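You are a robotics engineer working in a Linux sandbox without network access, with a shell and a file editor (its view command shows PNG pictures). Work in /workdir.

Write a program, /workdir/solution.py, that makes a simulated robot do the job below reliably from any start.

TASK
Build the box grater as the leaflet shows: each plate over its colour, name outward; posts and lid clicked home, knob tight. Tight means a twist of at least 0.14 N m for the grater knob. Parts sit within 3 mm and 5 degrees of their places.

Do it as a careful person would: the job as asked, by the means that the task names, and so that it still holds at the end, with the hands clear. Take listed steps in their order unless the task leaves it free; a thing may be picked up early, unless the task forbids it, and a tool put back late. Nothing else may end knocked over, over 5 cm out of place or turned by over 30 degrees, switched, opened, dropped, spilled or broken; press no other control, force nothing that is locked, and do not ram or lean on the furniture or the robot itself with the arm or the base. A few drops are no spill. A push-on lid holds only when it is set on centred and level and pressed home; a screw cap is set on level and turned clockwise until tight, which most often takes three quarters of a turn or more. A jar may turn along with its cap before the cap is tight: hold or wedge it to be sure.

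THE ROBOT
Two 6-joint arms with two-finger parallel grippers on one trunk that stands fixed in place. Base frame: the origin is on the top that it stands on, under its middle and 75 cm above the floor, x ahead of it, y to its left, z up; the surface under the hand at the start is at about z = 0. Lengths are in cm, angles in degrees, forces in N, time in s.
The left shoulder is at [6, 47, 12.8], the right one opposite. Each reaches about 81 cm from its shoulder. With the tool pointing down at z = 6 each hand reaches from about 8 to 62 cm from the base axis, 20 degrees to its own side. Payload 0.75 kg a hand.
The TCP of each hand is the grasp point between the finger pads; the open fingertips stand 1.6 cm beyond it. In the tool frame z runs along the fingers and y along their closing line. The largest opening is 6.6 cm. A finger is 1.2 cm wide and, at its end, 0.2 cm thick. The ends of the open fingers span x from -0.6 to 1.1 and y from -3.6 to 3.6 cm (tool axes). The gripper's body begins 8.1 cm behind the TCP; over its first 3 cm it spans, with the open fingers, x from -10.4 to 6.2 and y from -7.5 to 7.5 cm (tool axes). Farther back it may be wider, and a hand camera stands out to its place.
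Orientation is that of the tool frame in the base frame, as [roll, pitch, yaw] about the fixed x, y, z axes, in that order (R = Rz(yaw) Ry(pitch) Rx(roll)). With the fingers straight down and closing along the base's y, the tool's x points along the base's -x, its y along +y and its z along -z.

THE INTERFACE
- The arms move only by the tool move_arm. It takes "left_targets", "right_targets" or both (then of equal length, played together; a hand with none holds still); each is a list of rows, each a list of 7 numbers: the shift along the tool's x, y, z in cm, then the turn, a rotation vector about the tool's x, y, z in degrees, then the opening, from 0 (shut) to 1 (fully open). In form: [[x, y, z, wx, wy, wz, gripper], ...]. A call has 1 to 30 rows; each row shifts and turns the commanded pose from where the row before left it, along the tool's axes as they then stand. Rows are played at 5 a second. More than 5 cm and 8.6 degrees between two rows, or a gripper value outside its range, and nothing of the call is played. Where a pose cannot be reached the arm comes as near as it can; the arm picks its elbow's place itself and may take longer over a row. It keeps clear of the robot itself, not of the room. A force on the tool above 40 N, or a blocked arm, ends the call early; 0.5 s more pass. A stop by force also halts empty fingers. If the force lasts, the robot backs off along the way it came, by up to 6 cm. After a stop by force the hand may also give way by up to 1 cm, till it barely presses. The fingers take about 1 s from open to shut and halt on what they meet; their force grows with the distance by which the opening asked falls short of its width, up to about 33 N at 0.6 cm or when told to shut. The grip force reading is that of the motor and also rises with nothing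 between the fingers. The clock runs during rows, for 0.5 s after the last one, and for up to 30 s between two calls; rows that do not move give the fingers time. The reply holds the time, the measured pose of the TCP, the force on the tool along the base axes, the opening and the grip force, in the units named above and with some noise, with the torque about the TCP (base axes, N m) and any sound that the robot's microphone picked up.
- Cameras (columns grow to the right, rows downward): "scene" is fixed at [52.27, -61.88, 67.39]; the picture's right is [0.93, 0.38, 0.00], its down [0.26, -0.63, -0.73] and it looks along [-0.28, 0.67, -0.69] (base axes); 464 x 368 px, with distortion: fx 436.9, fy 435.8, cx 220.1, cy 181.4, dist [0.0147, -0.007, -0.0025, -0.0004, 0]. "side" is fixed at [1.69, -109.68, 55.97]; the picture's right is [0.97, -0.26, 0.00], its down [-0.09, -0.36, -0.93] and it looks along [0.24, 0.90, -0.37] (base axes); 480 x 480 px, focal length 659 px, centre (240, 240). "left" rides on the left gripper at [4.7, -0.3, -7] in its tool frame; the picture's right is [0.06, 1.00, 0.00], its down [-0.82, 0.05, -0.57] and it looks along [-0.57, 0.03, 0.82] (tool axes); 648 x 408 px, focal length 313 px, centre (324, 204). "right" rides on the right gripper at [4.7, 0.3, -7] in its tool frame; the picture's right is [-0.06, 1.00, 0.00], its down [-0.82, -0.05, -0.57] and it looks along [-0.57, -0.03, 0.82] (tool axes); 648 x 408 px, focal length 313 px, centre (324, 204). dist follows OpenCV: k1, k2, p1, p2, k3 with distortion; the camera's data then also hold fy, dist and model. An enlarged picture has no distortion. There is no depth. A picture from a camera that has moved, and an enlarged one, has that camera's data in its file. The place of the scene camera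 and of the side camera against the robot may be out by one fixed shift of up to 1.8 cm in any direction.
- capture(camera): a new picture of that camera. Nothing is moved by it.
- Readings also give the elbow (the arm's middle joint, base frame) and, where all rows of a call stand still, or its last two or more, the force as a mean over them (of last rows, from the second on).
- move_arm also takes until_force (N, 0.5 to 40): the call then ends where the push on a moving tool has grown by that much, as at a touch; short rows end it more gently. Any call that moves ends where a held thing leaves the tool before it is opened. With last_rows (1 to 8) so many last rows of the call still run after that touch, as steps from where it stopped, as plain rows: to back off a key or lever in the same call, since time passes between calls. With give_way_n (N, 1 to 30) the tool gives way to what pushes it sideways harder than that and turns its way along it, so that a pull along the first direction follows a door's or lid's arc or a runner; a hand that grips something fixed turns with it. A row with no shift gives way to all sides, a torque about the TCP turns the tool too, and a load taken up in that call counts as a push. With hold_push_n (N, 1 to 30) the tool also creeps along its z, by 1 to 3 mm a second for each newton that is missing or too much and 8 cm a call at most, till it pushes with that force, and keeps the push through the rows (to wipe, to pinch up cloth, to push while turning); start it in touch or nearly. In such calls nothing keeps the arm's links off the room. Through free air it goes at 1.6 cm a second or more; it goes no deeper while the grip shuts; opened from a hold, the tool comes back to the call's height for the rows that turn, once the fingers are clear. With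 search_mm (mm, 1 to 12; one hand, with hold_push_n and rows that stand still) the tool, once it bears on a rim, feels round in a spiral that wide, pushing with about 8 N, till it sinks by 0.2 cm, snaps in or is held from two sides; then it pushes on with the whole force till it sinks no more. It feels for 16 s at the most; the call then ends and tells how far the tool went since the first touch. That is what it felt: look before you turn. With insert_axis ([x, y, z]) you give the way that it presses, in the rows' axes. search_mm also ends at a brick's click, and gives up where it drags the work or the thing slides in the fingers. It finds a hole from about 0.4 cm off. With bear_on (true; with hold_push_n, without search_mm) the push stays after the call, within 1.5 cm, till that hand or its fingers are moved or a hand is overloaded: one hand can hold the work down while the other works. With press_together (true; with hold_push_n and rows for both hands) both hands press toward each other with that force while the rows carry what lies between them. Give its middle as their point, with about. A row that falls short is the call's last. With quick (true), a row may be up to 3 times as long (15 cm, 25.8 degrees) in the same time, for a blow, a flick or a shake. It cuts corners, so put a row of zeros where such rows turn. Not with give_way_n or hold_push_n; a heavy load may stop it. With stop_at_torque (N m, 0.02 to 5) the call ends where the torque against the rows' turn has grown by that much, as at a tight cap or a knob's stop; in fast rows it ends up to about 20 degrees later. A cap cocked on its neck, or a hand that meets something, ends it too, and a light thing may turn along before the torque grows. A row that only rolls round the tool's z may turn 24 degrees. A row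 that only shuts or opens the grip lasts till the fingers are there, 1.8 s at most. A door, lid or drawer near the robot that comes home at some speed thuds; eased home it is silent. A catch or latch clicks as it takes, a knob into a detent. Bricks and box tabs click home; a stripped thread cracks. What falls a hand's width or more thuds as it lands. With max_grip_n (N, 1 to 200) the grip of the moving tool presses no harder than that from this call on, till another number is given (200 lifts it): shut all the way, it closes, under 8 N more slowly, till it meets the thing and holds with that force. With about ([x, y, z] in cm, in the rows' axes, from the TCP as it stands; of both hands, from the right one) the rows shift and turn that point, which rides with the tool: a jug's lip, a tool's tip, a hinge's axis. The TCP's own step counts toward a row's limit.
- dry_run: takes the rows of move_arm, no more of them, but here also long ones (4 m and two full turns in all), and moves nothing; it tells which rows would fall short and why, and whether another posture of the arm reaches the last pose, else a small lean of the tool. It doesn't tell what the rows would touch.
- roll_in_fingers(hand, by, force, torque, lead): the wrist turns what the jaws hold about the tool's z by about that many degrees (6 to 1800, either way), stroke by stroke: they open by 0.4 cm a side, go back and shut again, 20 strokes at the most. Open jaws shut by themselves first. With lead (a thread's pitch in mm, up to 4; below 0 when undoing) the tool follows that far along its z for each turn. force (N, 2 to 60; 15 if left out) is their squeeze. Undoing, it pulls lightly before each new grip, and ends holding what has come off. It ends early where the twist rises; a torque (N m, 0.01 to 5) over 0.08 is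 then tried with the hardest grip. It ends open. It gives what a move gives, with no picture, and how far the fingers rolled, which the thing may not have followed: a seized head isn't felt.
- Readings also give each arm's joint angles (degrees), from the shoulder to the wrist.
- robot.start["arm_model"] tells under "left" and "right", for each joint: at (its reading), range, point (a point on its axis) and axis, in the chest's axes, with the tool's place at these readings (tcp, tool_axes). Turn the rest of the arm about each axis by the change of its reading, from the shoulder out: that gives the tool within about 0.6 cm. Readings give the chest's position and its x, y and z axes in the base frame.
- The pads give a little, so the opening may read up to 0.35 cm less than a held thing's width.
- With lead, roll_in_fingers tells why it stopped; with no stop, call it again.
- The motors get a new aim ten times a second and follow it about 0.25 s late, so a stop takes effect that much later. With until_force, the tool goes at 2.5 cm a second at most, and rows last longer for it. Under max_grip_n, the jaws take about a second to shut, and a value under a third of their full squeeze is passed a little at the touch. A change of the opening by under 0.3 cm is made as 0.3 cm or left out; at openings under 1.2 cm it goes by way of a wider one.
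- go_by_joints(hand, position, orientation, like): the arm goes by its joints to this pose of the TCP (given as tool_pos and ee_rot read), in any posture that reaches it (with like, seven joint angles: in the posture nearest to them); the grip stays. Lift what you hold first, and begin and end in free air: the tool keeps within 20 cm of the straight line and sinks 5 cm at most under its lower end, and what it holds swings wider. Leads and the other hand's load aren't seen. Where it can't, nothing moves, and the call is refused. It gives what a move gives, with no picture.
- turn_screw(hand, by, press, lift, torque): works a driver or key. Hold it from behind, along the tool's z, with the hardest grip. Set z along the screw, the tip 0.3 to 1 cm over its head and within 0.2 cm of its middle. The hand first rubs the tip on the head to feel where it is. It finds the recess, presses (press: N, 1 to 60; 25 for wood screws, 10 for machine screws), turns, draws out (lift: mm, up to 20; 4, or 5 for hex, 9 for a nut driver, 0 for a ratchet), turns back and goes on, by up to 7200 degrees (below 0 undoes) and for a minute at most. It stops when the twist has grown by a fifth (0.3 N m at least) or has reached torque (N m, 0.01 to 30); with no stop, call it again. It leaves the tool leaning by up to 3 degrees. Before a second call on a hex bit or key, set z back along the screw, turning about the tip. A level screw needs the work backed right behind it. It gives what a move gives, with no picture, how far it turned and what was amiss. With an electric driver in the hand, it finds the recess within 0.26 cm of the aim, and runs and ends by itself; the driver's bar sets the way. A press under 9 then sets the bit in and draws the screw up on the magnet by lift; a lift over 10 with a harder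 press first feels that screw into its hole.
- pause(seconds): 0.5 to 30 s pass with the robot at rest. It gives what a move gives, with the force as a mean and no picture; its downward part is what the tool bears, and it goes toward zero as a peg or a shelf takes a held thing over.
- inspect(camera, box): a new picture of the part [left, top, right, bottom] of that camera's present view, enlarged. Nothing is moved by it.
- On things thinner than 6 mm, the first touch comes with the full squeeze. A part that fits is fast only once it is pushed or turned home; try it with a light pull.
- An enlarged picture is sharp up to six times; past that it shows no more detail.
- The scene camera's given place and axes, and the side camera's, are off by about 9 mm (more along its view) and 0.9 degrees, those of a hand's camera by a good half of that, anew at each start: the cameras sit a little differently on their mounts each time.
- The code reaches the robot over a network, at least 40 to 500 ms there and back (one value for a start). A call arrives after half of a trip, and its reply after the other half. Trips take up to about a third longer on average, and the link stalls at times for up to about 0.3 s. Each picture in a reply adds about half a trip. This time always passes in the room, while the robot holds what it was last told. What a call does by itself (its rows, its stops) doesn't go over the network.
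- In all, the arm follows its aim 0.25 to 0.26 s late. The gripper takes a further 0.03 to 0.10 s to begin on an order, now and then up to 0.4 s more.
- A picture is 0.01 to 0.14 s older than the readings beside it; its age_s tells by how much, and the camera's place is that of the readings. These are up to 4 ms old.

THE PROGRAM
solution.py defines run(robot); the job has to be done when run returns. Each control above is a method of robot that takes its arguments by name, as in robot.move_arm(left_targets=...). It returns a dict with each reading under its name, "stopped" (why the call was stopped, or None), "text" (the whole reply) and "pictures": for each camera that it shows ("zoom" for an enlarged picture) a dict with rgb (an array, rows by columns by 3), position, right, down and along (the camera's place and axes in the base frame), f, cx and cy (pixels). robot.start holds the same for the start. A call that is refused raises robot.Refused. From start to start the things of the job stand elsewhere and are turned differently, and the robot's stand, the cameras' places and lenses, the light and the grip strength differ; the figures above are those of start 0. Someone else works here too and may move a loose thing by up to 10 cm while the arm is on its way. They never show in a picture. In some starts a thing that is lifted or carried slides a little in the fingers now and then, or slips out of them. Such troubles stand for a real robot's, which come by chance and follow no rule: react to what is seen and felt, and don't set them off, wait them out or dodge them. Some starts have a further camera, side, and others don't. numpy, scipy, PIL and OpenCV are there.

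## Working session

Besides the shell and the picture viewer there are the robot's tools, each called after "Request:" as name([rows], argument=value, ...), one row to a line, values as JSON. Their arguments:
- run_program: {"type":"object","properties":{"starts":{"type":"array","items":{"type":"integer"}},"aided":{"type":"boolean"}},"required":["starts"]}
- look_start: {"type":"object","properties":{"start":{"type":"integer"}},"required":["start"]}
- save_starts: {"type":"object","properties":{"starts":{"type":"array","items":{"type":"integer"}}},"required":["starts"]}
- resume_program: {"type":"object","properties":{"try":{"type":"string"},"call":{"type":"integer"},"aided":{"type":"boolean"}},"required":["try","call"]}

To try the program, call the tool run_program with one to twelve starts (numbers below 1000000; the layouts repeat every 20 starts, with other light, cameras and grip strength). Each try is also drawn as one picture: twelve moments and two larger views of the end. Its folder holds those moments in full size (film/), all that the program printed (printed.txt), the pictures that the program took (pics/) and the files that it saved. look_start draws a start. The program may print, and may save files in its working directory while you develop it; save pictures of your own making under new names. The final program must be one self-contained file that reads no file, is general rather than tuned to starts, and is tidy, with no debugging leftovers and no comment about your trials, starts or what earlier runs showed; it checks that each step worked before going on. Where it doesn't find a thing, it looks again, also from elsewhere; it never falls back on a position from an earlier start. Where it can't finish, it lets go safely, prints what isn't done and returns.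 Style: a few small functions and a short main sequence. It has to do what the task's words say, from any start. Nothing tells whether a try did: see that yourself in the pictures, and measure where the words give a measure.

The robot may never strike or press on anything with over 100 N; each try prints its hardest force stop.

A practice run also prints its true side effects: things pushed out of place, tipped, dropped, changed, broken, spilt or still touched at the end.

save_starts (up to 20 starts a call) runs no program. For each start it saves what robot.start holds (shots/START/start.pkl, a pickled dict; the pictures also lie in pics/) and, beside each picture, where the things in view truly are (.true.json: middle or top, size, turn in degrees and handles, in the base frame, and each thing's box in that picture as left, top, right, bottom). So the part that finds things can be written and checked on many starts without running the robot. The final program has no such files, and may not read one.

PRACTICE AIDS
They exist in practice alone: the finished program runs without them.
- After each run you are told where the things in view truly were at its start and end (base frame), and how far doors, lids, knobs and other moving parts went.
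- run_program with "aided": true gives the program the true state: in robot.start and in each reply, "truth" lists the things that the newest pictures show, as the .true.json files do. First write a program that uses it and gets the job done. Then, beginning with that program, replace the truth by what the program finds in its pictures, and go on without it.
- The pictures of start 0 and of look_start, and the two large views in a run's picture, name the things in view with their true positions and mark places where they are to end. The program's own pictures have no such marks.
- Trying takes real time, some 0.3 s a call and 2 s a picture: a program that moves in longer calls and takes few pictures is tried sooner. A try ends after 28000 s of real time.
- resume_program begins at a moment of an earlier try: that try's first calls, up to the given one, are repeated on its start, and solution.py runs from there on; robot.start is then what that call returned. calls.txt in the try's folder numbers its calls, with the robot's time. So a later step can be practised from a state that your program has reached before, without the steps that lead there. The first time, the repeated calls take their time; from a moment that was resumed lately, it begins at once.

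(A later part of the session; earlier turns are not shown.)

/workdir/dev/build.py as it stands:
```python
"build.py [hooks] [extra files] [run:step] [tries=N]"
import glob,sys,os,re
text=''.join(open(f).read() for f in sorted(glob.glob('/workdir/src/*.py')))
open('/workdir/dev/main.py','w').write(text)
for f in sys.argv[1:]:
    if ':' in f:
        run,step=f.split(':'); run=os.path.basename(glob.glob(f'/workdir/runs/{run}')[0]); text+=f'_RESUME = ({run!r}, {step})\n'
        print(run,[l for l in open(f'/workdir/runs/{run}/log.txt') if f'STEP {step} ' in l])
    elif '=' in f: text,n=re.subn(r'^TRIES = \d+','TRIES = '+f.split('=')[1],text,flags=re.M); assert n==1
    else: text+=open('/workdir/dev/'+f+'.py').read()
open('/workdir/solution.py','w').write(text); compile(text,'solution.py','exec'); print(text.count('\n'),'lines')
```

```bash
cd /workdir && sed -n 222,300p runs/069_start346/calls.txt | tr '\n' ';'; echo; echo; sed -n 160,180p runs/069_start339/calls.txt | tr '\n' ';'; echo; echo; sed -n 92,112p runs/069_start351/calls.txt | tr '\n' ';'; echo; echo;  sed -n 278,330p runs/069_start345/calls.txt | tr '\n' ';'
python3 - <<'E'
from PIL import Image, ImageDraw
import glob
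names='233_right 241_right 244_zoom 246_zoom 265_right 268_zoom 305_zoom 307_zoom 309_zoom 312_zoom 315_right 324_right'.split()
W,H=432,272
im=Image.new('RGB',(W*3,H*4))
for k,n in enumerate(names):
    p=Image.open(f'/workdir/runs/069_start346/pics/{n}.png').convert('RGB').resize((W,H))
    ImageDraw.Draw(p).text((4,4),n,fill=(255,0,255))
    im.paste(p,(k%3*W,k//3*H))
im.save('/tmp/m346.png')
E
```

```text
222 472.3 s move_arm;223 473.4 s move_arm;224 475.4 s move_arm;225 475.5 s capture;226 480.4 s move_arm;227 480.5 s inspect;228 483.9 s move_arm;229 490.3 s move_arm;230 491.9 s move_arm;231 493.3 s move_arm;232 494.7 s move_arm;233 496.0 s move_arm;234 497.4 s move_arm;235 498.8 s move_arm;236 500.2 s move_arm;237 501.2 s move_arm;238 502.6 s move_arm;239 503.4 s go_by_joints;240 505.4 s move_arm;241 507.2 s move_arm;242 509.1 s move_arm;243 510.6 s move_arm;244 511.8 s move_arm;245 513.5 s move_arm;246 514.2 s go_by_joints;247 516.2 s move_arm;248 518.2 s move_arm;249 520.0 s move_arm;250 521.4 s move_arm;251 522.8 s move_arm;252 524.1 s move_arm;253 525.5 s move_arm;254 526.9 s move_arm;255 528.3 s move_arm;256 529.3 s move_arm;257 530.6 s move_arm;258 531.5 s go_by_joints;259 533.6 s move_arm;260 540.3 s move_arm;261 541.1 s move_arm;262 541.2 s inspect;263 545.7 s move_arm;264 545.8 s inspect;265 568.0 s move_arm;266 568.1 s inspect;267 572.7 s move_arm;268 572.8 s inspect;269 582.5 s move_arm;270 587.9 s move_arm;271 588.0 s capture;272 589.7 s move_arm;273 591.3 s move_arm;274 592.6 s move_arm;275 594.0 s move_arm;276 595.2 s move_arm;277 600.6 s move_arm;278 605.8 s move_arm;279 605.9 s capture;280 608.0 s move_arm;281 612.4 s move_arm;282 612.5 s inspect;283 616.9 s move_arm;284 616.9 s inspect;285 621.0 s move_arm;286 622.4 s move_arm;287 623.8 s move_arm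;288 625.2 s move_arm;289 626.5 s move_arm;290 627.9 s move_arm;291 629.3 s move_arm;292 630.7 s move_arm;293 632.0 s move_arm;294 633.4 s move_arm;295 635.2 s move_arm;296 637.3 s move_arm;297 639.9 s move_arm;298 641.7 s move_arm;299 643.3 s move_arm;300 644.8 s move_arm;

160 347.3 s move_arm;161 347.4 s inspect;162 351.1 s move_arm;163 353.1 s move_arm;164 357.8 s move_arm;165 359.4 s move_arm;166 361.0 s move_arm;167 362.6 s move_arm;168 364.1 s move_arm;169 364.9 s go_by_joints;170 366.7 s move_arm;171 367.9 s move_arm;172 369.9 s move_arm;173 370.0 s capture;174 375.4 s move_arm;175 376.6 s move_arm;176 382.0 s move_arm;177 382.1 s capture;178 383.8 s move_arm;179 385.5 s move_arm;180 386.9 s move_arm;

92 207.4 s move_arm;93 207.6 s inspect;94 210.5 s move_arm;95 212.5 s move_arm;96 214.1 s move_arm;97 218.7 s move_arm;98 220.3 s move_arm;99 221.9 s move_arm;100 223.6 s move_arm;101 225.1 s move_arm;102 226.7 s move_arm;103 227.4 s go_by_joints;104 229.2 s move_arm;105 230.5 s move_arm;106 232.5 s move_arm;107 232.6 s capture;108 238.0 s move_arm;109 239.6 s move_arm;110 242.8 s move_arm;111 244.4 s move_arm;112 246.0 s move_arm;

278 698.7 s move_arm;279 700.5 s move_arm;280 702.3 s move_arm;281 704.0 s move_arm;282 705.8 s move_arm;283 707.6 s move_arm;284 709.6 s move_arm;285 711.4 s move_arm;286 713.0 s move_arm;287 715.2 s move_arm;288 718.2 s move_arm;289 720.0 s move_arm;290 721.2 s go_by_joints;291 723.6 s move_arm;292 728.0 s move_arm;293 728.5 s inspect;294 732.6 s move_arm;295 733.1 s inspect;296 736.2 s move_arm;297 736.7 s inspect;298 741.9 s move_arm;299 742.4 s inspect;300 744.4 s move_arm;301 750.6 s move_arm;302 751.1 s capture;303 753.4 s move_arm;304 755.4 s move_arm;305 757.2 s move_arm;306 759.0 s move_arm;307 760.8 s move_arm;308 762.5 s move_arm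;309 764.4 s move_arm;310 766.1 s move_arm;311 767.9 s move_arm;312 769.5 s move_arm;313 771.6 s move_arm;314 774.2 s move_arm;315 775.8 s move_arm;316 777.0 s go_by_joints;317 779.3 s move_arm;318 784.0 s move_arm;319 784.5 s inspect;320 788.6 s move_arm;321 789.1 s inspect;322 792.1 s move_arm;323 792.6 s inspect;324 797.8 s move_arm;325 798.3 s inspect;326 800.3 s move_arm;327 806.5 s move_arm;328 807.0 s capture;329 809.3 s move_arm;330 811.2 s move_arm;
```

View /tmp/m346.png

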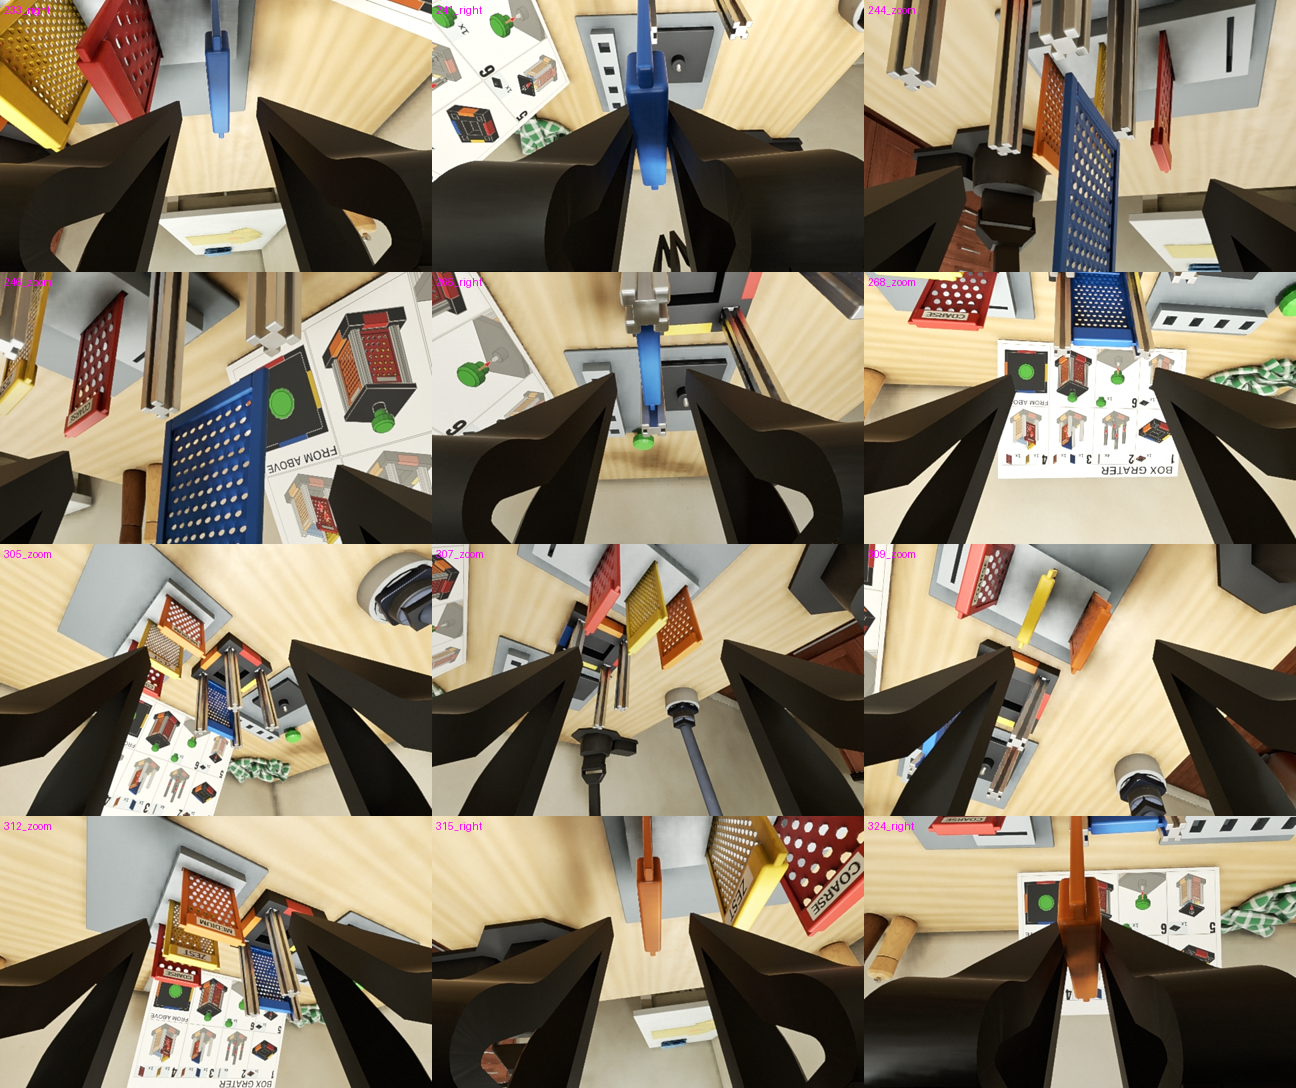

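```bash
cd /workdir && python3 dev/build.py hooks && cat dev/hooks.py | head -120
```

```text
1626 lines


# ================================================================ development hooks
import pickle as _pk, time as _tm, sys as _sys
np.set_printoptions(precision=2, suppress=True, linewidth=200)
_log = open('log.txt', 'w'); _N = {'pic': 0, 'call': 0, 'step': 0, 't': 0}
def say(*a, loud=False):
    print(f"[{_N['call']} {_N['t']:.0f}s]", *a, file=_log, flush=True)
    if loud: print(f"[{_N['call']} {_N['t']:.0f}s]", *a, flush=True)
class _Robot:
    def __init__(s, r): s.r = r; s.start = r.start; s.Refused = r.Refused
    def __getattr__(s, name):
        if name.startswith('__'): raise AttributeError(name)
        def call(**k):
            out = getattr(s.r, name)(**k); _N['call'] += 1; _N['t'] = out.get('time', _N['t'])
            for a in ('left', 'right'): _N[a] = out.get(a + '_gripper_force', _N.get(a))
            x = [l[:260] for l in out['text'].split('\n') if not l.startswith(('left_', 'right_', 'chest', 'time', 'stops so', 'hardest press', 'head pan', 'left joints', 'right joints'))]
            if name in ('move_arm', 'go_by_joints') and (x or out['stopped']): say('   !', x)
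            return out
        return call
_NAMES = {id(BASE): 'base', id(POST): 'post', id(PLATE): 'plate', id(LID): 'lid', id(KNOB): 'knob', id(POST_RACK): 'rack', id(LEAFLET): 'leaflet'}
def overlay(v, shape, T, others=()):
    im = np.ascontiguousarray(v.rgb[..., ::-1]); E = visible(shape, v, T, others)
    for a, b in (v.pixel(apply(T, E)) * 16 if len(E) else []):
        cv2.line(im, tuple(a.astype(int)), tuple(b.astype(int)), (255, 0, 255), 1, cv2.LINE_AA, 4)
    return im
_fit, _snap, _find, _attempt, _run, _tap, _push, _take, _rec, _ls = fit, Arm.snap, find, attempt, run, tap, push, take, recover, least_squares
def snap(self, *a, **k):
    v = _snap(self, *a, **k); _N['pic'] += 1; v.n = _N['pic']
    _pk.dump(({'rgb': cv2.imencode('.png', v.rgb)[1], 'f': v.f, 'cx': v.centre[0] + .5, 'cy': v.centre[1] + .5}, v.C, v.screens), open(f'v{v.n:03d}.pkl', 'wb')); return v
Arm.snap = snap
def fit(shape, views, T, cov, others=(), **k):
    F = _fit(shape, views, T, cov, others, **k); who = _sys._getframe(1).f_code.co_name
    f = _sys._getframe(1)
    while f.f_code.co_name in ('match', 'held_fit', 'trial', '<listcomp>', '<genexpr>'): f = f.f_back
    who = f.f_code.co_name
    if who not in ('find', 'find_fallen'):
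        name = _NAMES.get(id(shape), 'grater'); say('  fit', who, name, [v.n for v in views], unpose(inv(T) @ F.T), round(F.share, 2), F.count, 'at', F.T[:3, 3])
        for v in views if who not in ('measure', 'align') else (): cv2.imwrite(f'o{v.n:03d}_{who}_{name}.jpg', overlay(v, shape, F.T, others), [1, 88])
    return F
def find(cell, part, view, spot, *a):
    t = _tm.process_time(); T = _find(cell, part, view, spot, *a)
    say('  find', part.name, view.n, spot, None if T is None else unpose(T), round(_tm.process_time() - t, 1)); return T
_ff = find_fallen
def find_fallen(cell, part, views, T, reach):
    t = _tm.process_time(); P, m = _ff(cell, part, views, T, reach)
    say('  fallen', part.name, [v.n for v in views], apply(T, part.middle), '->', apply(P, part.middle), 'z', P[:3, 2], round(m, 1), round(_tm.process_time() - t, 1))
    for v in views: cv2.imwrite(f'o{v.n:03d}_fallen.jpg', overlay(v, part.shape, P, cell.screens(part)), [1, 88])
    return P, m
def least_squares(*a, **k):
    r = _ls(*a, **k); say('cal', r.x, abs(r.fun[24:]).reshape(-1, 6).max(1)); return r
def push(arm, steps):
    _push(arm, steps); say('  push', unpose(inv(steps[-1][0]) @ arm.T @ arm.part.held), steps[-1][1][2], 'z', round((arm.T @ arm.part.held)[2, 3], 2))
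def take(cell, arm, part, grasp):
    T = part.T @ grasp.T; say(' take', part.name, arm.side, 'z', T[:3, 2], 'x', T[:3, 0]); _take(cell, arm, part, grasp); say('  gap', arm.gap, 'grip', _N.get(arm.side))
_roll = Arm.roll
def roll(self, angle, pace, **how):
    try: _roll(self, angle, pace, **how)
    finally: say('  roll', round(self.q[5]), self.twist, self.T[:3, 3])
Arm.roll = roll
def attempt(cell, step, *args):
    if step is press_again:
        if _RESUME and _N['step'] < _RESUME[1]: return
        return _attempt(cell, step)
    _N['step'] += 1; name = getattr(args[0], 'name', '') if args else ''
    if _RESUME and _N['step'] < _RESUME[1]: return _RESULTS.get(_N['step'])
    say('STEP', _N['step'], step.__name__, name); _save(cell)
    def wrapped(cell, *args):
        robots = [a.robot for a in cell.arms]
        try: return step(cell, *args)
        except Exception as e:
            say('TROUBLE', step.__name__, name, repr(e)[:160], loud=True); raise
    _RESULTS[_N['step']] = _attempt(cell, wrapped, *args); return _RESULTS[_N['step']]
_RESUME, _RESULTS = None, {}
_mod = _sys.modules['sol'] = type(_sys)('sol')
for _c in (Arm, Cell, Part, Shape, Grasp, Fit): _c.__module__ = 'sol'; setattr(_mod, _c.__name__, _c)
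def _save(cell):
    r = cell.left.robot
    for a in cell.arms: a.robot = None
    _pk.dump((cell.__dict__, _RESULTS, dict(_N)), open(f"s{_N['step']:02d}.pkl", 'wb'))
    for a in cell.arms: a.robot = r
_init = Cell.__init__
def _cell(self, robot):
    if not _RESUME: return _init(self, robot)
    self.__dict__, res, n = _pk.load(open(f'/workdir/runs/{_RESUME[0]}/s{_RESUME[1]:02d}.pkl', 'rb')); _RESULTS.update(res); _N.update(n, step=0)
    self.__dict__.setdefault('sounds', set()); self.__dict__.setdefault('tops', []); self.__dict__.setdefault('leaflet', new_leaflet())
    for a in self.arms: a.robot = robot; a.sounds = self.sounds
    for p in self.parts[1:]:
        new = new_plate(p.name.split()[0]) if 'plate' in p.name else new_post() if p.name == 'post' else new_lid() if p.name == 'lid' else new_knob()
        p.__dict__ = dict(new.__dict__, T=p.T, last=p.last, held=p.held)
Cell.__init__ = _cell
_name = name_forward
def name_forward(view, T):
    side = np.sign(apply(inv(T), view.C[:3, 3])[0])
    say('  name', side, [np.median(view.read(view.hsv[1], view.pixel(apply(T, lattice([.6 * side], ys, [11.6, 12, 12.4]))))).round(2) for ys in (np.arange(-2, 2.1, .2), [-2.9, -2.7, 2.7, 2.9])])
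    return _name(view, T)
_hover = hover
def hover(cell, arm, T):
    say('  poke', arm.side, apply(T, FINGERTIP), 'z', T[:3, 2]); _hover(cell, arm, T)
_guide = Arm.guide
def guide(self, steps, tip=ZERO):
    try: _guide(self, steps, tip)
    finally:
        if _sys._getframe(1).f_code.co_name in ('press', 'enter_post', 'tighten', 'shove'): say('  guide', steps[-1][1][2], apply(self.T, tip) - apply(steps[-1][0], tip))
Arm.guide = guide
def recover(cell):
    try: _rec(cell)
    except Exception as e:
        say('TROUBLE in recover', repr(e)[:160], loud=True); raise
_hf = held_fit
def held_fit(cell, arm, views, spread):
    before = arm.part.held
    _pk.dump(([(v.n, v.C) for v in views], arm.T, before, spread, cell.screens(), arm.part.name), open(f'h{views[0].n:03d}.pkl', 'wb'))
    try: _hf(cell, arm, views, spread)
    finally:
        say('  held', unpose(arm.part.held @ inv(before)))
        for v in views: cv2.imwrite(f'o{v.n:03d}_held.jpg', overlay(v, arm.part.shape, arm.T @ arm.part.held, cell.screens()), [1, 88])
def run(robot):
    t = _tm.time()
    try: _run(_Robot(robot))
```

Request:
run_program(starts=[346,345,354])

```text
start 346: the program ran to its end; ended at 891 s after 438 calls; force stops 0; side effects: none; picture: runs/070_start346/film.png
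truly, at the start (base frame, cm): grater base middle [33.4, -6.2, 1.5], turned -89.0 degrees; coarse grating plate middle [37.2, -24.6, 7.3], turned -90.0 degrees; medium grating plate middle [25.2, -24.6, 7.3], turned -90.0 degrees; fine grating plate middle [43.2, -24.6, 7.3], turned -90.0 degrees; zest grating plate middle [31.2, -24.6, 7.3], turned -90.0 degrees; grooved post middle [43.5, 22.5, 8.8], turned -90.0 degrees; grooved post middle [43.6, 17.5, 8.8], turned -90.0 degrees; grooved post middle [43.6, 12.5, 8.8], turned -90.0 degrees; grooved post middle [43.6, 7.5, 8.8], turned -90.0 degrees; grater lid middle [30.1, 10.9, 3.0], turned -90.0 degrees; grater knob middle [37.6, 26.3, 2.7], turned -7.0 degrees; grater frame board middle [35.1, 14.9, 1.4], turned -90.0 degrees; grater plate board middle [34.5, -28.6, 1.4], turned -90.0 degrees; grater leaflet middle [63.1, -3.8, 13.3], turned -90.0 degrees
truly, at the end (base frame, cm): grater base middle [32.3, -8.7, 1.5], turned -93.0 degrees; coarse grating plate middle [27.8, -8.4, 9.5], turned -93.0 degrees; medium grating plate middle [32.1, -13.2, 9.5], turned -3.0 degrees; fine grating plate middle [36.7, -8.9, 9.5], turned 87.0 degrees; zest grating plate middle [32.6, -4.2, 9.5], turned 177.0 degrees; grooved post middle [27.5, -12.9, 9.4], turned -93.0 degrees; grooved post middle [36.5, -13.4, 9.4], turned -93.0 degrees; grooved post middle [28.0, -4.0, 9.4], turned -93.0 degrees; grooved post middle [37.0, -4.5, 9.4], turned -92.0 degrees; grater lid middle [32.3, -8.7, 18.8], turned -3.0 degrees; grater knob middle [32.3, -8.7, 21.7], turned -130.0 degrees; grater plate board middle [34.5, -28.6, 1.4], turned -90.0 degrees; grater frame board middle [35.1, 14.9, 1.4], turned -90.0 degrees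; checked towel middle [64.1, 40.4, 1.9], its own corners [[60.2, 50.6, 0.1], [54.8, 41.1, 0.1], [71.9, 35.1, 1.0], [72.2, 38.5, 0.1]], 22% lying open
The grater is built.
[438 891s] END real 1769 cpu 69

start 345: the program ran to its end; ended at 1386 s after 532 calls; force stops 0; side effects: none; picture: runs/070_start345/film.png
truly, at the start (base frame, cm): grater base middle [31.0, -7.0, 1.5], turned -90.0 degrees; coarse grating plate middle [37.2, -24.6, 7.3], turned -90.0 degrees; medium grating plate middle [25.2, -24.6, 7.3], turned -90.0 degrees; fine grating plate middle [43.2, -24.6, 7.3], turned -90.0 degrees; zest grating plate middle [31.2, -24.6, 7.3], turned -90.0 degrees; grooved post middle [41.8, 21.6, 8.8], turned -88.0 degrees; grooved post middle [41.9, 16.6, 8.8], turned -88.0 degrees; grooved post middle [42.1, 11.6, 8.8], turned -88.0 degrees; grooved post middle [42.2, 6.6, 8.8], turned -88.0 degrees; grater lid middle [28.3, 19.4, 3.0], turned 126.0 degrees; grater knob middle [43.6, 34.0, 1.9], turned 34.0 degrees; grater frame board middle [33.5, 13.9, 1.4], turned -88.0 degrees; grater plate board middle [34.5, -28.6, 1.4], turned -90.0 degrees; grater leaflet middle [61.5, -1.4, 13.3], turned -90.0 degrees
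truly, at the end (base frame, cm): grater base middle [31.0, -6.9, 1.5], turned -92.0 degrees; coarse grating plate middle [26.5, -6.8, 9.5], turned -92.0 degrees; medium grating plate middle [30.8, -11.4, 9.5], turned -2.0 degrees; fine grating plate middle [35.5, -7.0, 9.5], turned 89.0 degrees; zest grating plate middle [31.2, -2.3, 9.5], turned 178.0 degrees; grooved post middle [26.3, -11.2, 9.4], turned -92.0 degrees; grooved post middle [35.3, -11.6, 9.4], turned -92.0 degrees; grooved post middle [26.7, -2.2, 9.4], turned -92.0 degrees; grooved post middle [35.7, -2.6, 9.4], turned -92.0 degrees; grater lid middle [31.0, -6.9, 18.8], turned 178.0 degrees; grater knob middle [31.0, -6.9, 21.7], turned -92.0 degrees; grater plate board middle [34.5, -28.6, 1.4], turned -90.0 degrees; grater frame board middle [30.8, 14.4, 1.4], turned -97.0 degrees; checked towel middle [64.1, 40.4, 1.9], its own corners [[60.2, 50.6, 0.1], [54.8, 41.1, 0.1], [71.9, 35.1, 1.0], [72.2, 38.5, 0.1]], 22% lying open
[119 318s] TROUBLE install post Trouble('the post is not over its place')
[130 349s] TROUBLE install post Trouble('the post does not go in')
[142 382s] TROUBLE install post Trouble('the post does not go in')
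[153 411s] TROUBLE install post Trouble('the post does not go in')
[163 439s] TROUBLE install post Trouble('the post does not go in')
[198 524s] TROUBLE install post Trouble('the fingers missed the post')
[228 642s] TROUBLE install post Trouble('the post does not go in')
[370 988s] TROUBLE install lid Trouble('the lid is not where it was')
The grater is built.
[532 1386s] END real 2666 cpu 140

start 354: the program ran to its end; ended at 867 s after 416 calls; force stops 0; side effects: none; picture: runs/070_start354/film.png
truly, at the start (base frame, cm): grater base middle [26.7, -11.5, 1.5], turned -86.0 degrees; coarse grating plate middle [33.5, -30.9, 7.3], turned -90.0 degrees; medium grating plate middle [21.5, -30.9, 7.3], turned -90.0 degrees; fine grating plate middle [39.5, -30.9, 7.3], turned -90.0 degrees; zest grating plate middle [27.5, -30.9, 7.3], turned -90.0 degrees; grooved post middle [38.9, 17.6, 8.8], turned -87.0 degrees; grooved post middle [39.2, 12.6, 8.8], turned -87.0 degrees; grooved post middle [39.4, 7.6, 8.8], turned -87.0 degrees; grooved post middle [39.7, 2.6, 8.8], turned -87.0 degrees; grater lid middle [21.4, 6.7, 3.0], turned -170.0 degrees; grater knob middle [30.1, 29.7, 1.9], turned -163.0 degrees; grater frame board middle [30.8, 9.7, 1.4], turned -87.0 degrees; grater plate board middle [30.8, -34.9, 1.4], turned -90.0 degrees; grater leaflet middle [57.0, -11.5, 13.3], turned -91.0 degrees; checked towel middle [59.1, 35.4, 1.9], its own corners [[55.2, 45.6, 0.1], [49.8, 36.1, 0.1], [66.9, 30.1, 1.0], [67.2, 33.5, 0.1]], 22% lying open
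truly, at the end (base frame, cm): grater base middle [26.5, -11.6, 1.5], turned -93.0 degrees; coarse grating plate middle [22.0, -11.3, 9.5], turned -93.0 degrees; medium grating plate middle [26.4, -16.1, 9.5], turned -2.0 degrees; fine grating plate middle [31.0, -11.8, 9.5], turned 88.0 degrees; zest grating plate middle [26.7, -7.1, 9.5], turned 177.0 degrees; grooved post middle [21.8, -15.8, 9.4], turned -92.0 degrees; grooved post middle [30.8, -16.3, 9.4], turned -93.0 degrees; grooved post middle [22.3, -6.9, 9.4], turned -93.0 degrees; grooved post middle [31.3, -7.3, 9.4], turned -92.0 degrees; grater lid middle [26.5, -11.6, 18.8], turned -93.0 degrees; grater knob middle [26.5, -11.6, 21.7], turned -20.0 degrees; grater plate board middle [30.8, -34.9, 1.4], turned -90.0 degrees; grater leaflet middle [57.0, -11.5, 13.3], turned -91.0 degrees; grater frame board middle [30.8, 9.7, 1.4], turned -87.0 degrees; checked towel middle [59.1, 35.4, 1.9], its own corners [[55.2, 45.6, 0.1], [49.8, 36.1, 0.1], [66.9, 30.1, 1.0], [67.2, 33.5, 0.1]], 22% lying open
The grater is built.
[416 867s] END real 1780 cpu 65
```

```bash
cd /workdir && awk '/STEP 5 /,/STEP 8 /' runs/070_start345/log.txt | cut -c1-200 | head -190
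```

```text
[78 209s] STEP 5 install post
[78 209s]  take post left z [ 0.02 -0.82 -0.57] x [-0.01  0.57 -0.82]
[81 217s]   fit confirm post [29] [-0.09 -0.13  0.32  1.58  0.1  -2.59] 1.0 70 at [42.21 16.28  1.12]
[85 226s]   gap 1.73 grip 24.5
[88 235s]   fit measure post [30] [-0.    0.06 -0.07 -0.49  0.32 -0.  ] 0.97 34 at [ 35.57 -11.32   5.77]
[88 235s]   held [ 0.12  0.03 -0.05  0.18 -0.49 -0.26]
[91 243s]   fit watch grater [31] [-0.05  0.01 -0.12  0.07  0.08 -0.07] 0.98 145 at [31.12 -7.11 -0.12]
[93 249s]   fit watch grater [32] [-0.    0.13 -0.03  0.02  0.21  0.05] 0.98 88 at [31.16 -6.99 -0.03]
[93 249s]   fit align post [31, 32] [ 0.02  0.15 -0.33 -0.89 -0.02  0.  ] 0.99 162 at [ 35.62 -11.5    3.85]
[93 249s]   held [ 0.41  0.02 -0.   -0.01 -0.89  0.01]
[97 263s]   guide -3.0 [-0.01  0.17 -0.22]
[98 265s]   guide -10.0 [-0.   -0.02  0.23]
[99 267s]    ! ['heard: snap']
[99 267s]   guide -16.0 [ 0.01 -0.03  0.11]
[103 272s]   fit confirm post [33] [ 0.04 -0.28  0.23  0.79 -0.07 -2.15] 1.0 68 at [ 35.63 -11.95   1.64]
[103 272s] STEP 6 install post
[103 272s]  take post left z [ 0.02 -0.82 -0.57] x [-0.01  0.57 -0.82]
[107 284s]   fit confirm post [34] [-0.04 -0.18  0.29  1.18  0.01 -2.26] 0.99 70 at [42.36 11.22  1.09]
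[110 290s]   gap 1.73 grip 24.1
[113 298s]   fit measure post [35] [-0.1   0.38  0.12 -0.67  0.48  0.  ] 0.59 27 at [26.65 -2.08  6.22]
[113 298s]   fit measure post [35] [ -0.07  -0.11   0.34 -15.72  -0.03  -0.02] 0.95 21 at [26.67 -2.57  6.44]
[113 298s]   fit measure post [35] [-0.07  1.13 -0.   -2.34 -0.23  0.  ] 1.0 15 at [26.68 -2.79  5.99]
[113 298s]   fit measure post [35] [ -0.14   0.41  -0.01 -12.2    0.54  -0.04] 0.93 14 at [26.61 -0.64  6.38]
[113 298s]   fit measure post [35] [-0.02  1.83  0.    5.17 -0.71  0.  ] 1.0 15 at [26.72 -3.62  5.93]
[113 298s]   fit measure post [35] [-0.09 -0.24  0.46 -6.86  0.45 -0.01] 0.5 34 at [26.65 -0.15  7.11]
[113 298s]   fit measure post [35] [ -0.07  -0.49   0.06 -15.61  -0.08  -0.04] 1.0 16 at [26.68 -2.95  4.87]
[113 298s]   fit measure post [35] [ -0.07  -0.51  -0.06 -12.44   0.08  -0.01] 1.0 15 at [26.68 -2.97  3.44]
[113 298s]   held [  0.68  -0.08  -1.21  -0.01 -15.72   0.04]
[116 306s]   fit watch grater [36] [ 0.02  0.06 -0.09  0.19  0.11  0.01] 0.96 99 at [31.13 -7.05 -0.09]
[118 311s]   fit watch grater [37] [ 0.05  0.08 -0.03  0.21  0.22  0.02] 0.95 105 at [31.16 -7.03 -0.03]
[118 311s]   fit align post [36, 37] [-0.01  0.13  0.3  -4.31  0.89 -0.  ] 0.9 67 at [26.75 -3.13  6.04]
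[118 311s]   fit align post [36, 37] [-0.06 -0.11 -1.42 -4.86  0.99  0.  ] 0.86 84 at [26.73 -3.42  4.32]
[118 311s]   fit align post [36, 37] [-0.06  1.52 -0.9  10.16  1.01  0.  ] 0.87 84 at [26.73 -3.42  4.32]
[118 311s]   fit align post [36, 37] [ -0.18  -1.54  -2.02 -17.84   1.53   0.  ] 0.84 94 at [26.61 -3.05  3.89]
[118 311s]   fit align post [36, 37] [ 0.24  1.69  0.48 14.82 -1.78 -0.01] 0.82 60 at [27.01 -4.25  5.37]
[118 311s]   fit align post [36, 37] [ 0.2  -0.01 -1.09 -4.    1.3  -0.  ] 0.51 133 at [26.96 -0.4   6.01]
[118 311s]   fit align post [36, 37] [-0.06 -0.29 -1.39 -4.95  0.96  0.  ] 0.9 122 at [26.73 -3.6   3.06]
[118 311s]   fit align post [36, 37] [-0.04 -0.34 -0.09 -4.96  0.96  0.  ] 0.9 122 at [26.73 -3.61  3.06]
[118 311s]   held [ 1.79  0.01  1.89  0.75 -4.95 -0.61]
[119 318s] TROUBLE install post Trouble('the post is not over its place')
[121 320s]   fit measure post [38] [-0.09 -0.13  0.02  0.13 -0.01  0.  ] 1.0 15 at [26.5  -3.44  4.56]
[121 320s]   held [-0.13 -0.09  0.07 -0.01  0.13  0.01]
[124 328s]   fit watch grater [39] [ 0.   -0.02 -0.08  0.18  0.16 -0.08] 1.0 87 at [31.14 -7.07 -0.08]
[126 333s]   fit watch grater [40] [ 0.03  0.01 -0.01  0.11  0.17  0.04] 0.96 102 at [31.16 -7.04 -0.01]
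[126 333s]   fit align post [39, 40] [ 0.1  -0.06 -0.15 -0.93 -0.06  0.  ] 0.89 120 at [26.83 -2.46  3.52]
[126 333s]   fit align post [39, 40] [ 0.1  -0.06 -0.14 -0.96 -0.06  0.  ] 0.91 120 at [26.83 -2.46  3.52]
[126 333s]   fit align post [39, 40] [ 0.09  1.88  0.51 14.04 -0.05  0.  ] 0.9 120 at [26.83 -2.46  3.52]
[126 333s]   fit align post [39, 40] [ -0.22  -2.35   0.42 -14.29   0.75  -0.  ] 0.83 130 at [26.51 -2.87  4.12]
[126 333s]   fit align post [39, 40] [ 0.03  3.45  1.64 24.6   0.92  0.  ] 0.75 80 at [26.78 -2.58  3.59]
[126 333s]   fit align post [39, 40] [  0.33  -3.11  -0.05 -26.38  -1.31  -0.01] 0.71 111 at [27.06 -1.5   3.87]
[126 333s]   fit align post [39, 40] [ 0.1  -0.06  1.16 -0.97 -0.07  0.  ] 0.91 120 at [26.83 -2.46  3.52]
[126 333s]   fit align post [39, 40] [ 0.09 -0.05  2.46 -0.96 -0.07  0.  ] 0.9 120 at [26.83 -2.46  3.52]
[126 333s]   held [ 0.13  0.09  0.07 -0.06 -0.93  0.02]
[130 349s]   guide -3.0 [ 0.09 -0.47  0.94]
[130 349s] TROUBLE install post Trouble('the post does not go in')
[132 351s]   fit measure post [41] [-0.1  -0.14  0.03  0.67  0.23  0.  ] 1.0 18 at [26.58 -3.11  4.64]
[132 351s]   held [-0.19 -0.07  0.12  0.2   0.67 -0.12]
[135 359s]   fit watch grater [42] [ 0.    0.09 -0.06  0.22  0.17 -0.74] 0.99 91 at [31.14 -6.98 -0.06]
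[137 364s]   fit watch grater [43] [ 0.04  0.11  0.04  0.11  0.16 -0.64] 0.94 105 at [31.17 -6.96  0.04]
[137 364s]   fit align post [42, 43] [ 0.01  0.66  0.21  3.59  1.   -0.  ] 0.88 126 at [26.6  -1.73  4.04]
[137 364s]   fit align post [42, 43] [-0.    0.64  0.24  3.55  1.1   0.  ] 0.88 124 at [26.59 -1.74  4.06]
[137 364s]   fit align post [42, 43] [-0.    2.52  1.   18.3   0.89  0.02] 0.89 123 at [26.6  -1.72  4.04]
[137 364s]   fit align post [42, 43] [ -0.29  -1.63   0.72 -11.33   0.95  -0.  ] 0.75 126 at [26.29 -2.21  4.72]
[137 364s]   fit align post [42, 43] [ 0.07 -0.99  0.87 -9.23 -0.34  0.03] 0.48 67 at [26.6  -6.83  5.37]
[137 364s]   fit align post [42, 43] [  0.03  -3.32   0.18 -26.44   0.82  -0.02] 0.96 121 at [26.62 -1.71  4.06]
[137 364s]   fit align post [42, 43] [0.01 0.66 1.54 3.63 1.05 0.  ] 0.88 126 at [26.59 -1.73  4.07]
[137 364s]   fit align post [42, 43] [-0.17  0.87  3.15  2.58  0.8   0.  ] 0.87 101 at [26.42 -1.53  4.38]
[137 364s]   held [ 0.1   0.14 -0.22  0.17  3.57 -0.92]
[142 382s]   guide -3.0 [-0.02 -0.55  1.03]
[142 382s] TROUBLE install post Trouble('the post does not go in')
[144 384s]   fit measure post [44] [-0.05  0.08  0.08  1.84 -0.37  0.  ] 1.0 19 at [26.59 -2.74  4.67]
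[144 384s]   held [-0.14 -0.1   0.08 -0.24  1.85  0.26]
[147 391s]   fit watch grater [45] [ 0.01 -0.01 -0.06  0.22  0.18 -0.  ] 1.0 90 at [31.15 -6.99 -0.06]
[149 396s]   fit watch grater [46] [0.04 0.05 0.02 0.21 0.12 0.13] 0.99 104 at [31.18 -6.92  0.02]
[149 396s]   fit align post [45, 46] [ 0.12  0.41 -0.    2.03 -0.4   0.  ] 0.92 143 at [26.81 -2.04  4.06]
[149 396s]   fit align post [45, 46] [ 0.11  0.43 -0.09  2.11 -0.29 -0.  ] 0.97 144 at [26.8  -2.02  3.97]
[149 396s]   fit align post [45, 46] [ 0.12  2.3   0.73 17.08 -0.49 -0.  ] 0.92 143 at [26.82 -2.04  4.05]
[149 396s]   fit align post [45, 46] [  0.1   -1.6   -0.25 -12.96  -0.22   0.  ] 0.94 143 at [26.81 -2.04  4.04]
[149 396s]   fit align post [45, 46] [-0.11 -0.47  1.84 -1.06  0.63 -0.  ] 0.65 66 at [26.47 -5.89  6.17]
[149 396s]   fit align post [45, 46] [ -0.14  -2.48  -0.04 -19.92   0.44   0.01] 0.65 142 at [26.6  -1.01  4.53]
[149 396s]   fit align post [45, 46] [ 0.12  0.41  1.29  2.05 -0.41  0.  ] 0.95 143 at [26.81 -2.04  4.05]
[149 396s]   fit align post [45, 46] [ 0.12  0.41  2.6   2.04 -0.4   0.  ] 0.93 143 at [26.81 -2.04  4.06]
[149 396s]   held [ 0.21  0.06  0.02 -0.17  2.11  0.21]
[153 411s]   guide -3.0 [ 0.02 -0.45  0.93]
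[153 411s] TROUBLE install post Trouble('the post does not go in')
[155 413s]   fit measure post [47] [-0.05 -0.11  0.03  0.83 -0.07  0.  ] 1.0 18 at [26.7  -2.84  4.63]
[155 413s]   held [-0.18 -0.06  0.14 -0.04  0.83  0.05]
[158 421s]   fit watch grater [48] [ 0.02 -0.01 -0.06  0.22  0.19 -0.16] 0.99 91 at [31.17 -6.99 -0.06]
[160 425s]   fit watch grater [49] [ 0.08  0.04  0.    0.19  0.14 -0.05] 1.0 103 at [31.22 -6.95  0.  ]
[160 425s]   fit align post [48, 49] [ 0.1   0.6   0.07  2.9  -0.52  0.  ] 0.96 146 at [26.74 -1.79  3.94]
[160 425s]   fit align post [48, 49] [ 0.1   0.6   0.07  2.91 -0.52  0.  ] 0.96 146 at [26.74 -1.79  3.94]
[160 425s]   fit align post [48, 49] [ 0.11  2.49  0.84 17.9  -0.62 -0.  ] 0.96 146 at [26.74 -1.79  3.94]
[160 425s]   fit align post [48, 49] [  0.09  -1.43  -0.18 -12.08  -0.37  -0.  ] 0.96 146 at [26.74 -1.79  3.94]
[160 425s]   fit align post [48, 49] [-0.39  1.76  0.45 19.79  2.13  0.04] 0.56 151 at [26.16 -4.64  3.71]
[160 425s]   fit align post [48, 49] [  0.03  -2.25  -0.59 -21.28   0.01  -0.01] 0.69 137 at [26.72 -0.39  3.95]
[160 425s]   fit align post [48, 49] [ 0.1   0.6   1.37  2.91 -0.52  0.  ] 0.96 146 at [26.74 -1.79  3.94]
[160 425s]   fit align post [48, 49] [ 0.1   0.6   2.67  2.91 -0.52  0.  ] 0.96 146 at [26.74 -1.79  3.94]
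[160 425s]   held [ 0.16  0.03 -0.13 -0.32  2.91  0.37]
[163 439s]   guide -3.0 [ 0.03 -0.61  0.87]
[163 439s] TROUBLE install post Trouble('the post does not go in')
[165 441s]   fit measure post [50] [ 0.04 -0.02  0.03  1.07 -0.32 -0.  ] 1.0 20 at [26.77 -2.96  4.59]
[165 441s]   held [-0.11 -0.01  0.11 -0.21  1.07  0.23]
[168 448s]   fit watch grater [51] [ 0.06  0.01 -0.06  0.23  0.19 -0.19] 1.0 90 at [31.22 -6.99 -0.06]
[170 453s]   fit watch grater [52] [ 0.1   0.05 -0.01  0.17  0.14 -0.09] 1.0 104 at [31.26 -6.95 -0.01]
[170 453s]   fit align post [51, 52] [ 0.05  0.58  0.1   3.2  -0.42 -0.  ] 0.97 148 at [26.92 -1.89  4.22]
[170 453s]   held [ 0.1  -0.01 -0.11 -0.26  3.21  0.3 ]
[174 467s]   guide -3.0 [ 0.02  0.02 -0.13]
[175 469s]   guide -10.0 [ 0.03 -0.14  0.2 ]
[176 471s]   guide -16.0 [-0.1   0.15 -0.43]
[177 473s]   guide -21.0 [-0.09  0.19 -0.43]
[178 475s]   guide -25.0 [-0.1   0.24 -0.43]
[179 477s]   guide -29.0 [-0.12  0.15 -0.48]
[183 483s]   fit confirm post [53] [ 0.03 -0.    0.74  0.85  0.34 -2.61] 1.0 58 at [26.76 -2.23  1.55]
[183 483s]   poke right [26.85 -2.37 17.4 ] z [ 0.  0. -1.]
[188 500s]   guide -10.0 [-0.04  0.1   0.11]
[189 502s]   guide -16.0 [-0.15 -0.03  0.08]
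[190 504s]    ! ['heard: snap']
[190 504s]   guide -21.0 [-0.13 -0.   -0.01]
[191 506s] STEP 7 install post
[192 511s]  take post left z [ 0.02 -0.82 -0.57] x [-0.01  0.57 -0.82]
[195 518s]   fit confirm post [54] [-0.9  -0.63  0.28  0.46  0.05 -4.21] 0.65 60 at [41.62  5.76  1.08]
[198 524s] TROUBLE install post Trouble('the fingers missed the post')
[207 543s]   fallen post [55, 56] [41.62  5.7   9.08] -> [40.08  9.17 10.37] z [-0.01  0.   -1.  ] 24.3 29.6
[211 582s]   fallen post [57, 58] [40.08  9.17 10.37] -> [39.49  9.18  8.97] z [0.   0.01 1.  ] 21.7 12.2
[211 582s]  take post left z [-0.32 -0.76 -0.57] x [ 0.22  0.52 -0.82]
[214 602s]   fit confirm post [59] [-0.6   0.61  0.39  0.04 -0.17  2.02] 0.88 73 at [40.27  9.45  1.36]
[217 609s]   gap 2.05 grip 23.6
[220 615s]   fit measure post [60] [ 0.33 -0.05 -0.36  0.21 -2.    0.  ] 1.0 29 at [35.8  -2.8   5.62]
[220 615s]   held [ 0.22 -0.07  0.32 -0.12 -2.    0.17]
[223 623s]   fit watch grater [61] [-0.09  0.03 -0.14  0.11  0.18 -0.2 ] 0.99 183 at [31.14 -6.96 -0.14]
[225 629s]   fit watch grater [62] [ 0.07  0.02  0.01  0.16 -0.17 -0.01] 1.0 109 at [31.29 -6.97  0.01]
[225 629s]   fit align post [61, 62] [ 0.14  0.07 -0.22  0.42 -3.79  0.  ] 0.95 149 at [35.96 -2.67  3.94]
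[225 629s]   fit align post [61, 62] [ 0.14  0.07 -0.23  0.41 -3.8   0.  ] 0.93 149 at [35.96 -2.67  3.93]
[225 629s]   fit align post [61, 62] [-1.45  0.08 -0.08  0.44 11.2  -0.  ] 0.95 149 at [35.96 -2.67  3.94]
[225 629s]   fit align post [61, 62] [  1.7    0.07   0.09   0.35 -18.83  -0.  ] 0.95 149 at [35.95 -2.68  3.97]
[225 629s]   fit align post [61, 62] [-0.57 -0.12  0.64  0.3   1.83 -0.  ] 0.59 86 at [35.72 -4.63  5.28]
[225 629s]   fit align post [61, 62] [ 1.   -0.02  1.18 -0.28  8.13  0.01] 0.41 123 at [35.89 -1.04  5.41]
[225 629s]   fit align post [61, 62] [ 0.14  0.08  1.07  0.43 -3.8   0.  ] 0.94 149 at [35.96 -2.67  3.93]
[225 629s]   fit align post [61, 62] [ 0.14  0.09  2.38  0.43 -3.79  0.  ] 0.95 149 at [35.96 -2.67  3.93]
[225 629s]   held [ 0.35  0.03 -0.05 -0.24 -3.79  0.34]
[228 642s]   guide -3.0 [ 0.07 -0.5   1.02]
[228 642s] TROUBLE install post Trouble('the post does not go in')
[230 644s]   fit measure post [63] [ 0.16  0.02  0.01 -0.37  2.48 -0.  ] 1.0 27 at [35.71 -3.29  4.9 ]
[230 644s]   held [-0.28  0.06  0.32  0.22  2.48 -0.29]
[233 652s]   fit watch grater [64] [-0.03  0.05 -0.15  0.12  0.17  0.58] 0.98 182 at [31.11 -6.91 -0.15]
[235 659s]   fit watch grater [65] [ 0.15  0.04  0.01  0.12 -0.18  0.83] 0.98 104 at [31.29 -6.93  0.01]
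[235 659s]   fit align post [64, 65] [-0.82 -0.08  0.07 -0.27  4.08 -0.  ] 0.95 151 at [35.87 -1.84  4.09]
[235 659s]   fit align post [64, 65] [-0.82 -0.08  0.07 -0.26  4.07  0.  ] 0.96 151 at [35.87 -1.84  4.09]
[235 659s]   fit align post [64, 65] [-2.36 -0.07  0.42 -0.26 19.07  0.  ] 0.96 151 at [35.87 -1.84  4.09]
[235 659s]   fit align post [64, 65] [  0.75  -0.07   0.14  -0.26 -10.93   0.  ] 0.96 151 at [35.88 -1.84  4.09]
[235 659s]   fit align post [64, 65] [-2.03 -0.06 -0.88 -0.64 12.97 -0.  ] 0.58 141 at [35.83 -4.34  3.21]
[235 659s]   fit align post [64, 65] [ 0.57 -0.15  2.44 -2.21  8.01  0.02] 0.48 132 at [35.81 -1.3   6.52]
[235 659s]   fit align post [64, 65] [-1.14 -0.34  1.48 -0.37  4.26  0.  ] 0.89 147 at [35.62 -1.52  4.2 ]
[235 659s]   fit align post [64, 65] [-1.13 -0.32  2.6  -0.27  4.17 -0.  ] 0.89 149 at [35.64 -1.52  4.02]
[235 659s]   held [ 0.18 -0.05 -0.36  0.15  4.08 -0.22]
[238 672s]   guide -3.0 [-0.08  0.18 -0.27]
[239 674s]   guide -10.0 [0.04 0.   0.18]
[240 676s]    ! ['heard: snap']
[240 676s]   guide -16.0 [-0.01  0.01  0.04]
[244 682s]   fit confirm post [66] [ 0.32  0.    0.3  -0.41  1.18 -2.55] 1.0 67 at [35.69 -2.8   1.64]
[244 682s] STEP 8 install blue plate
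```

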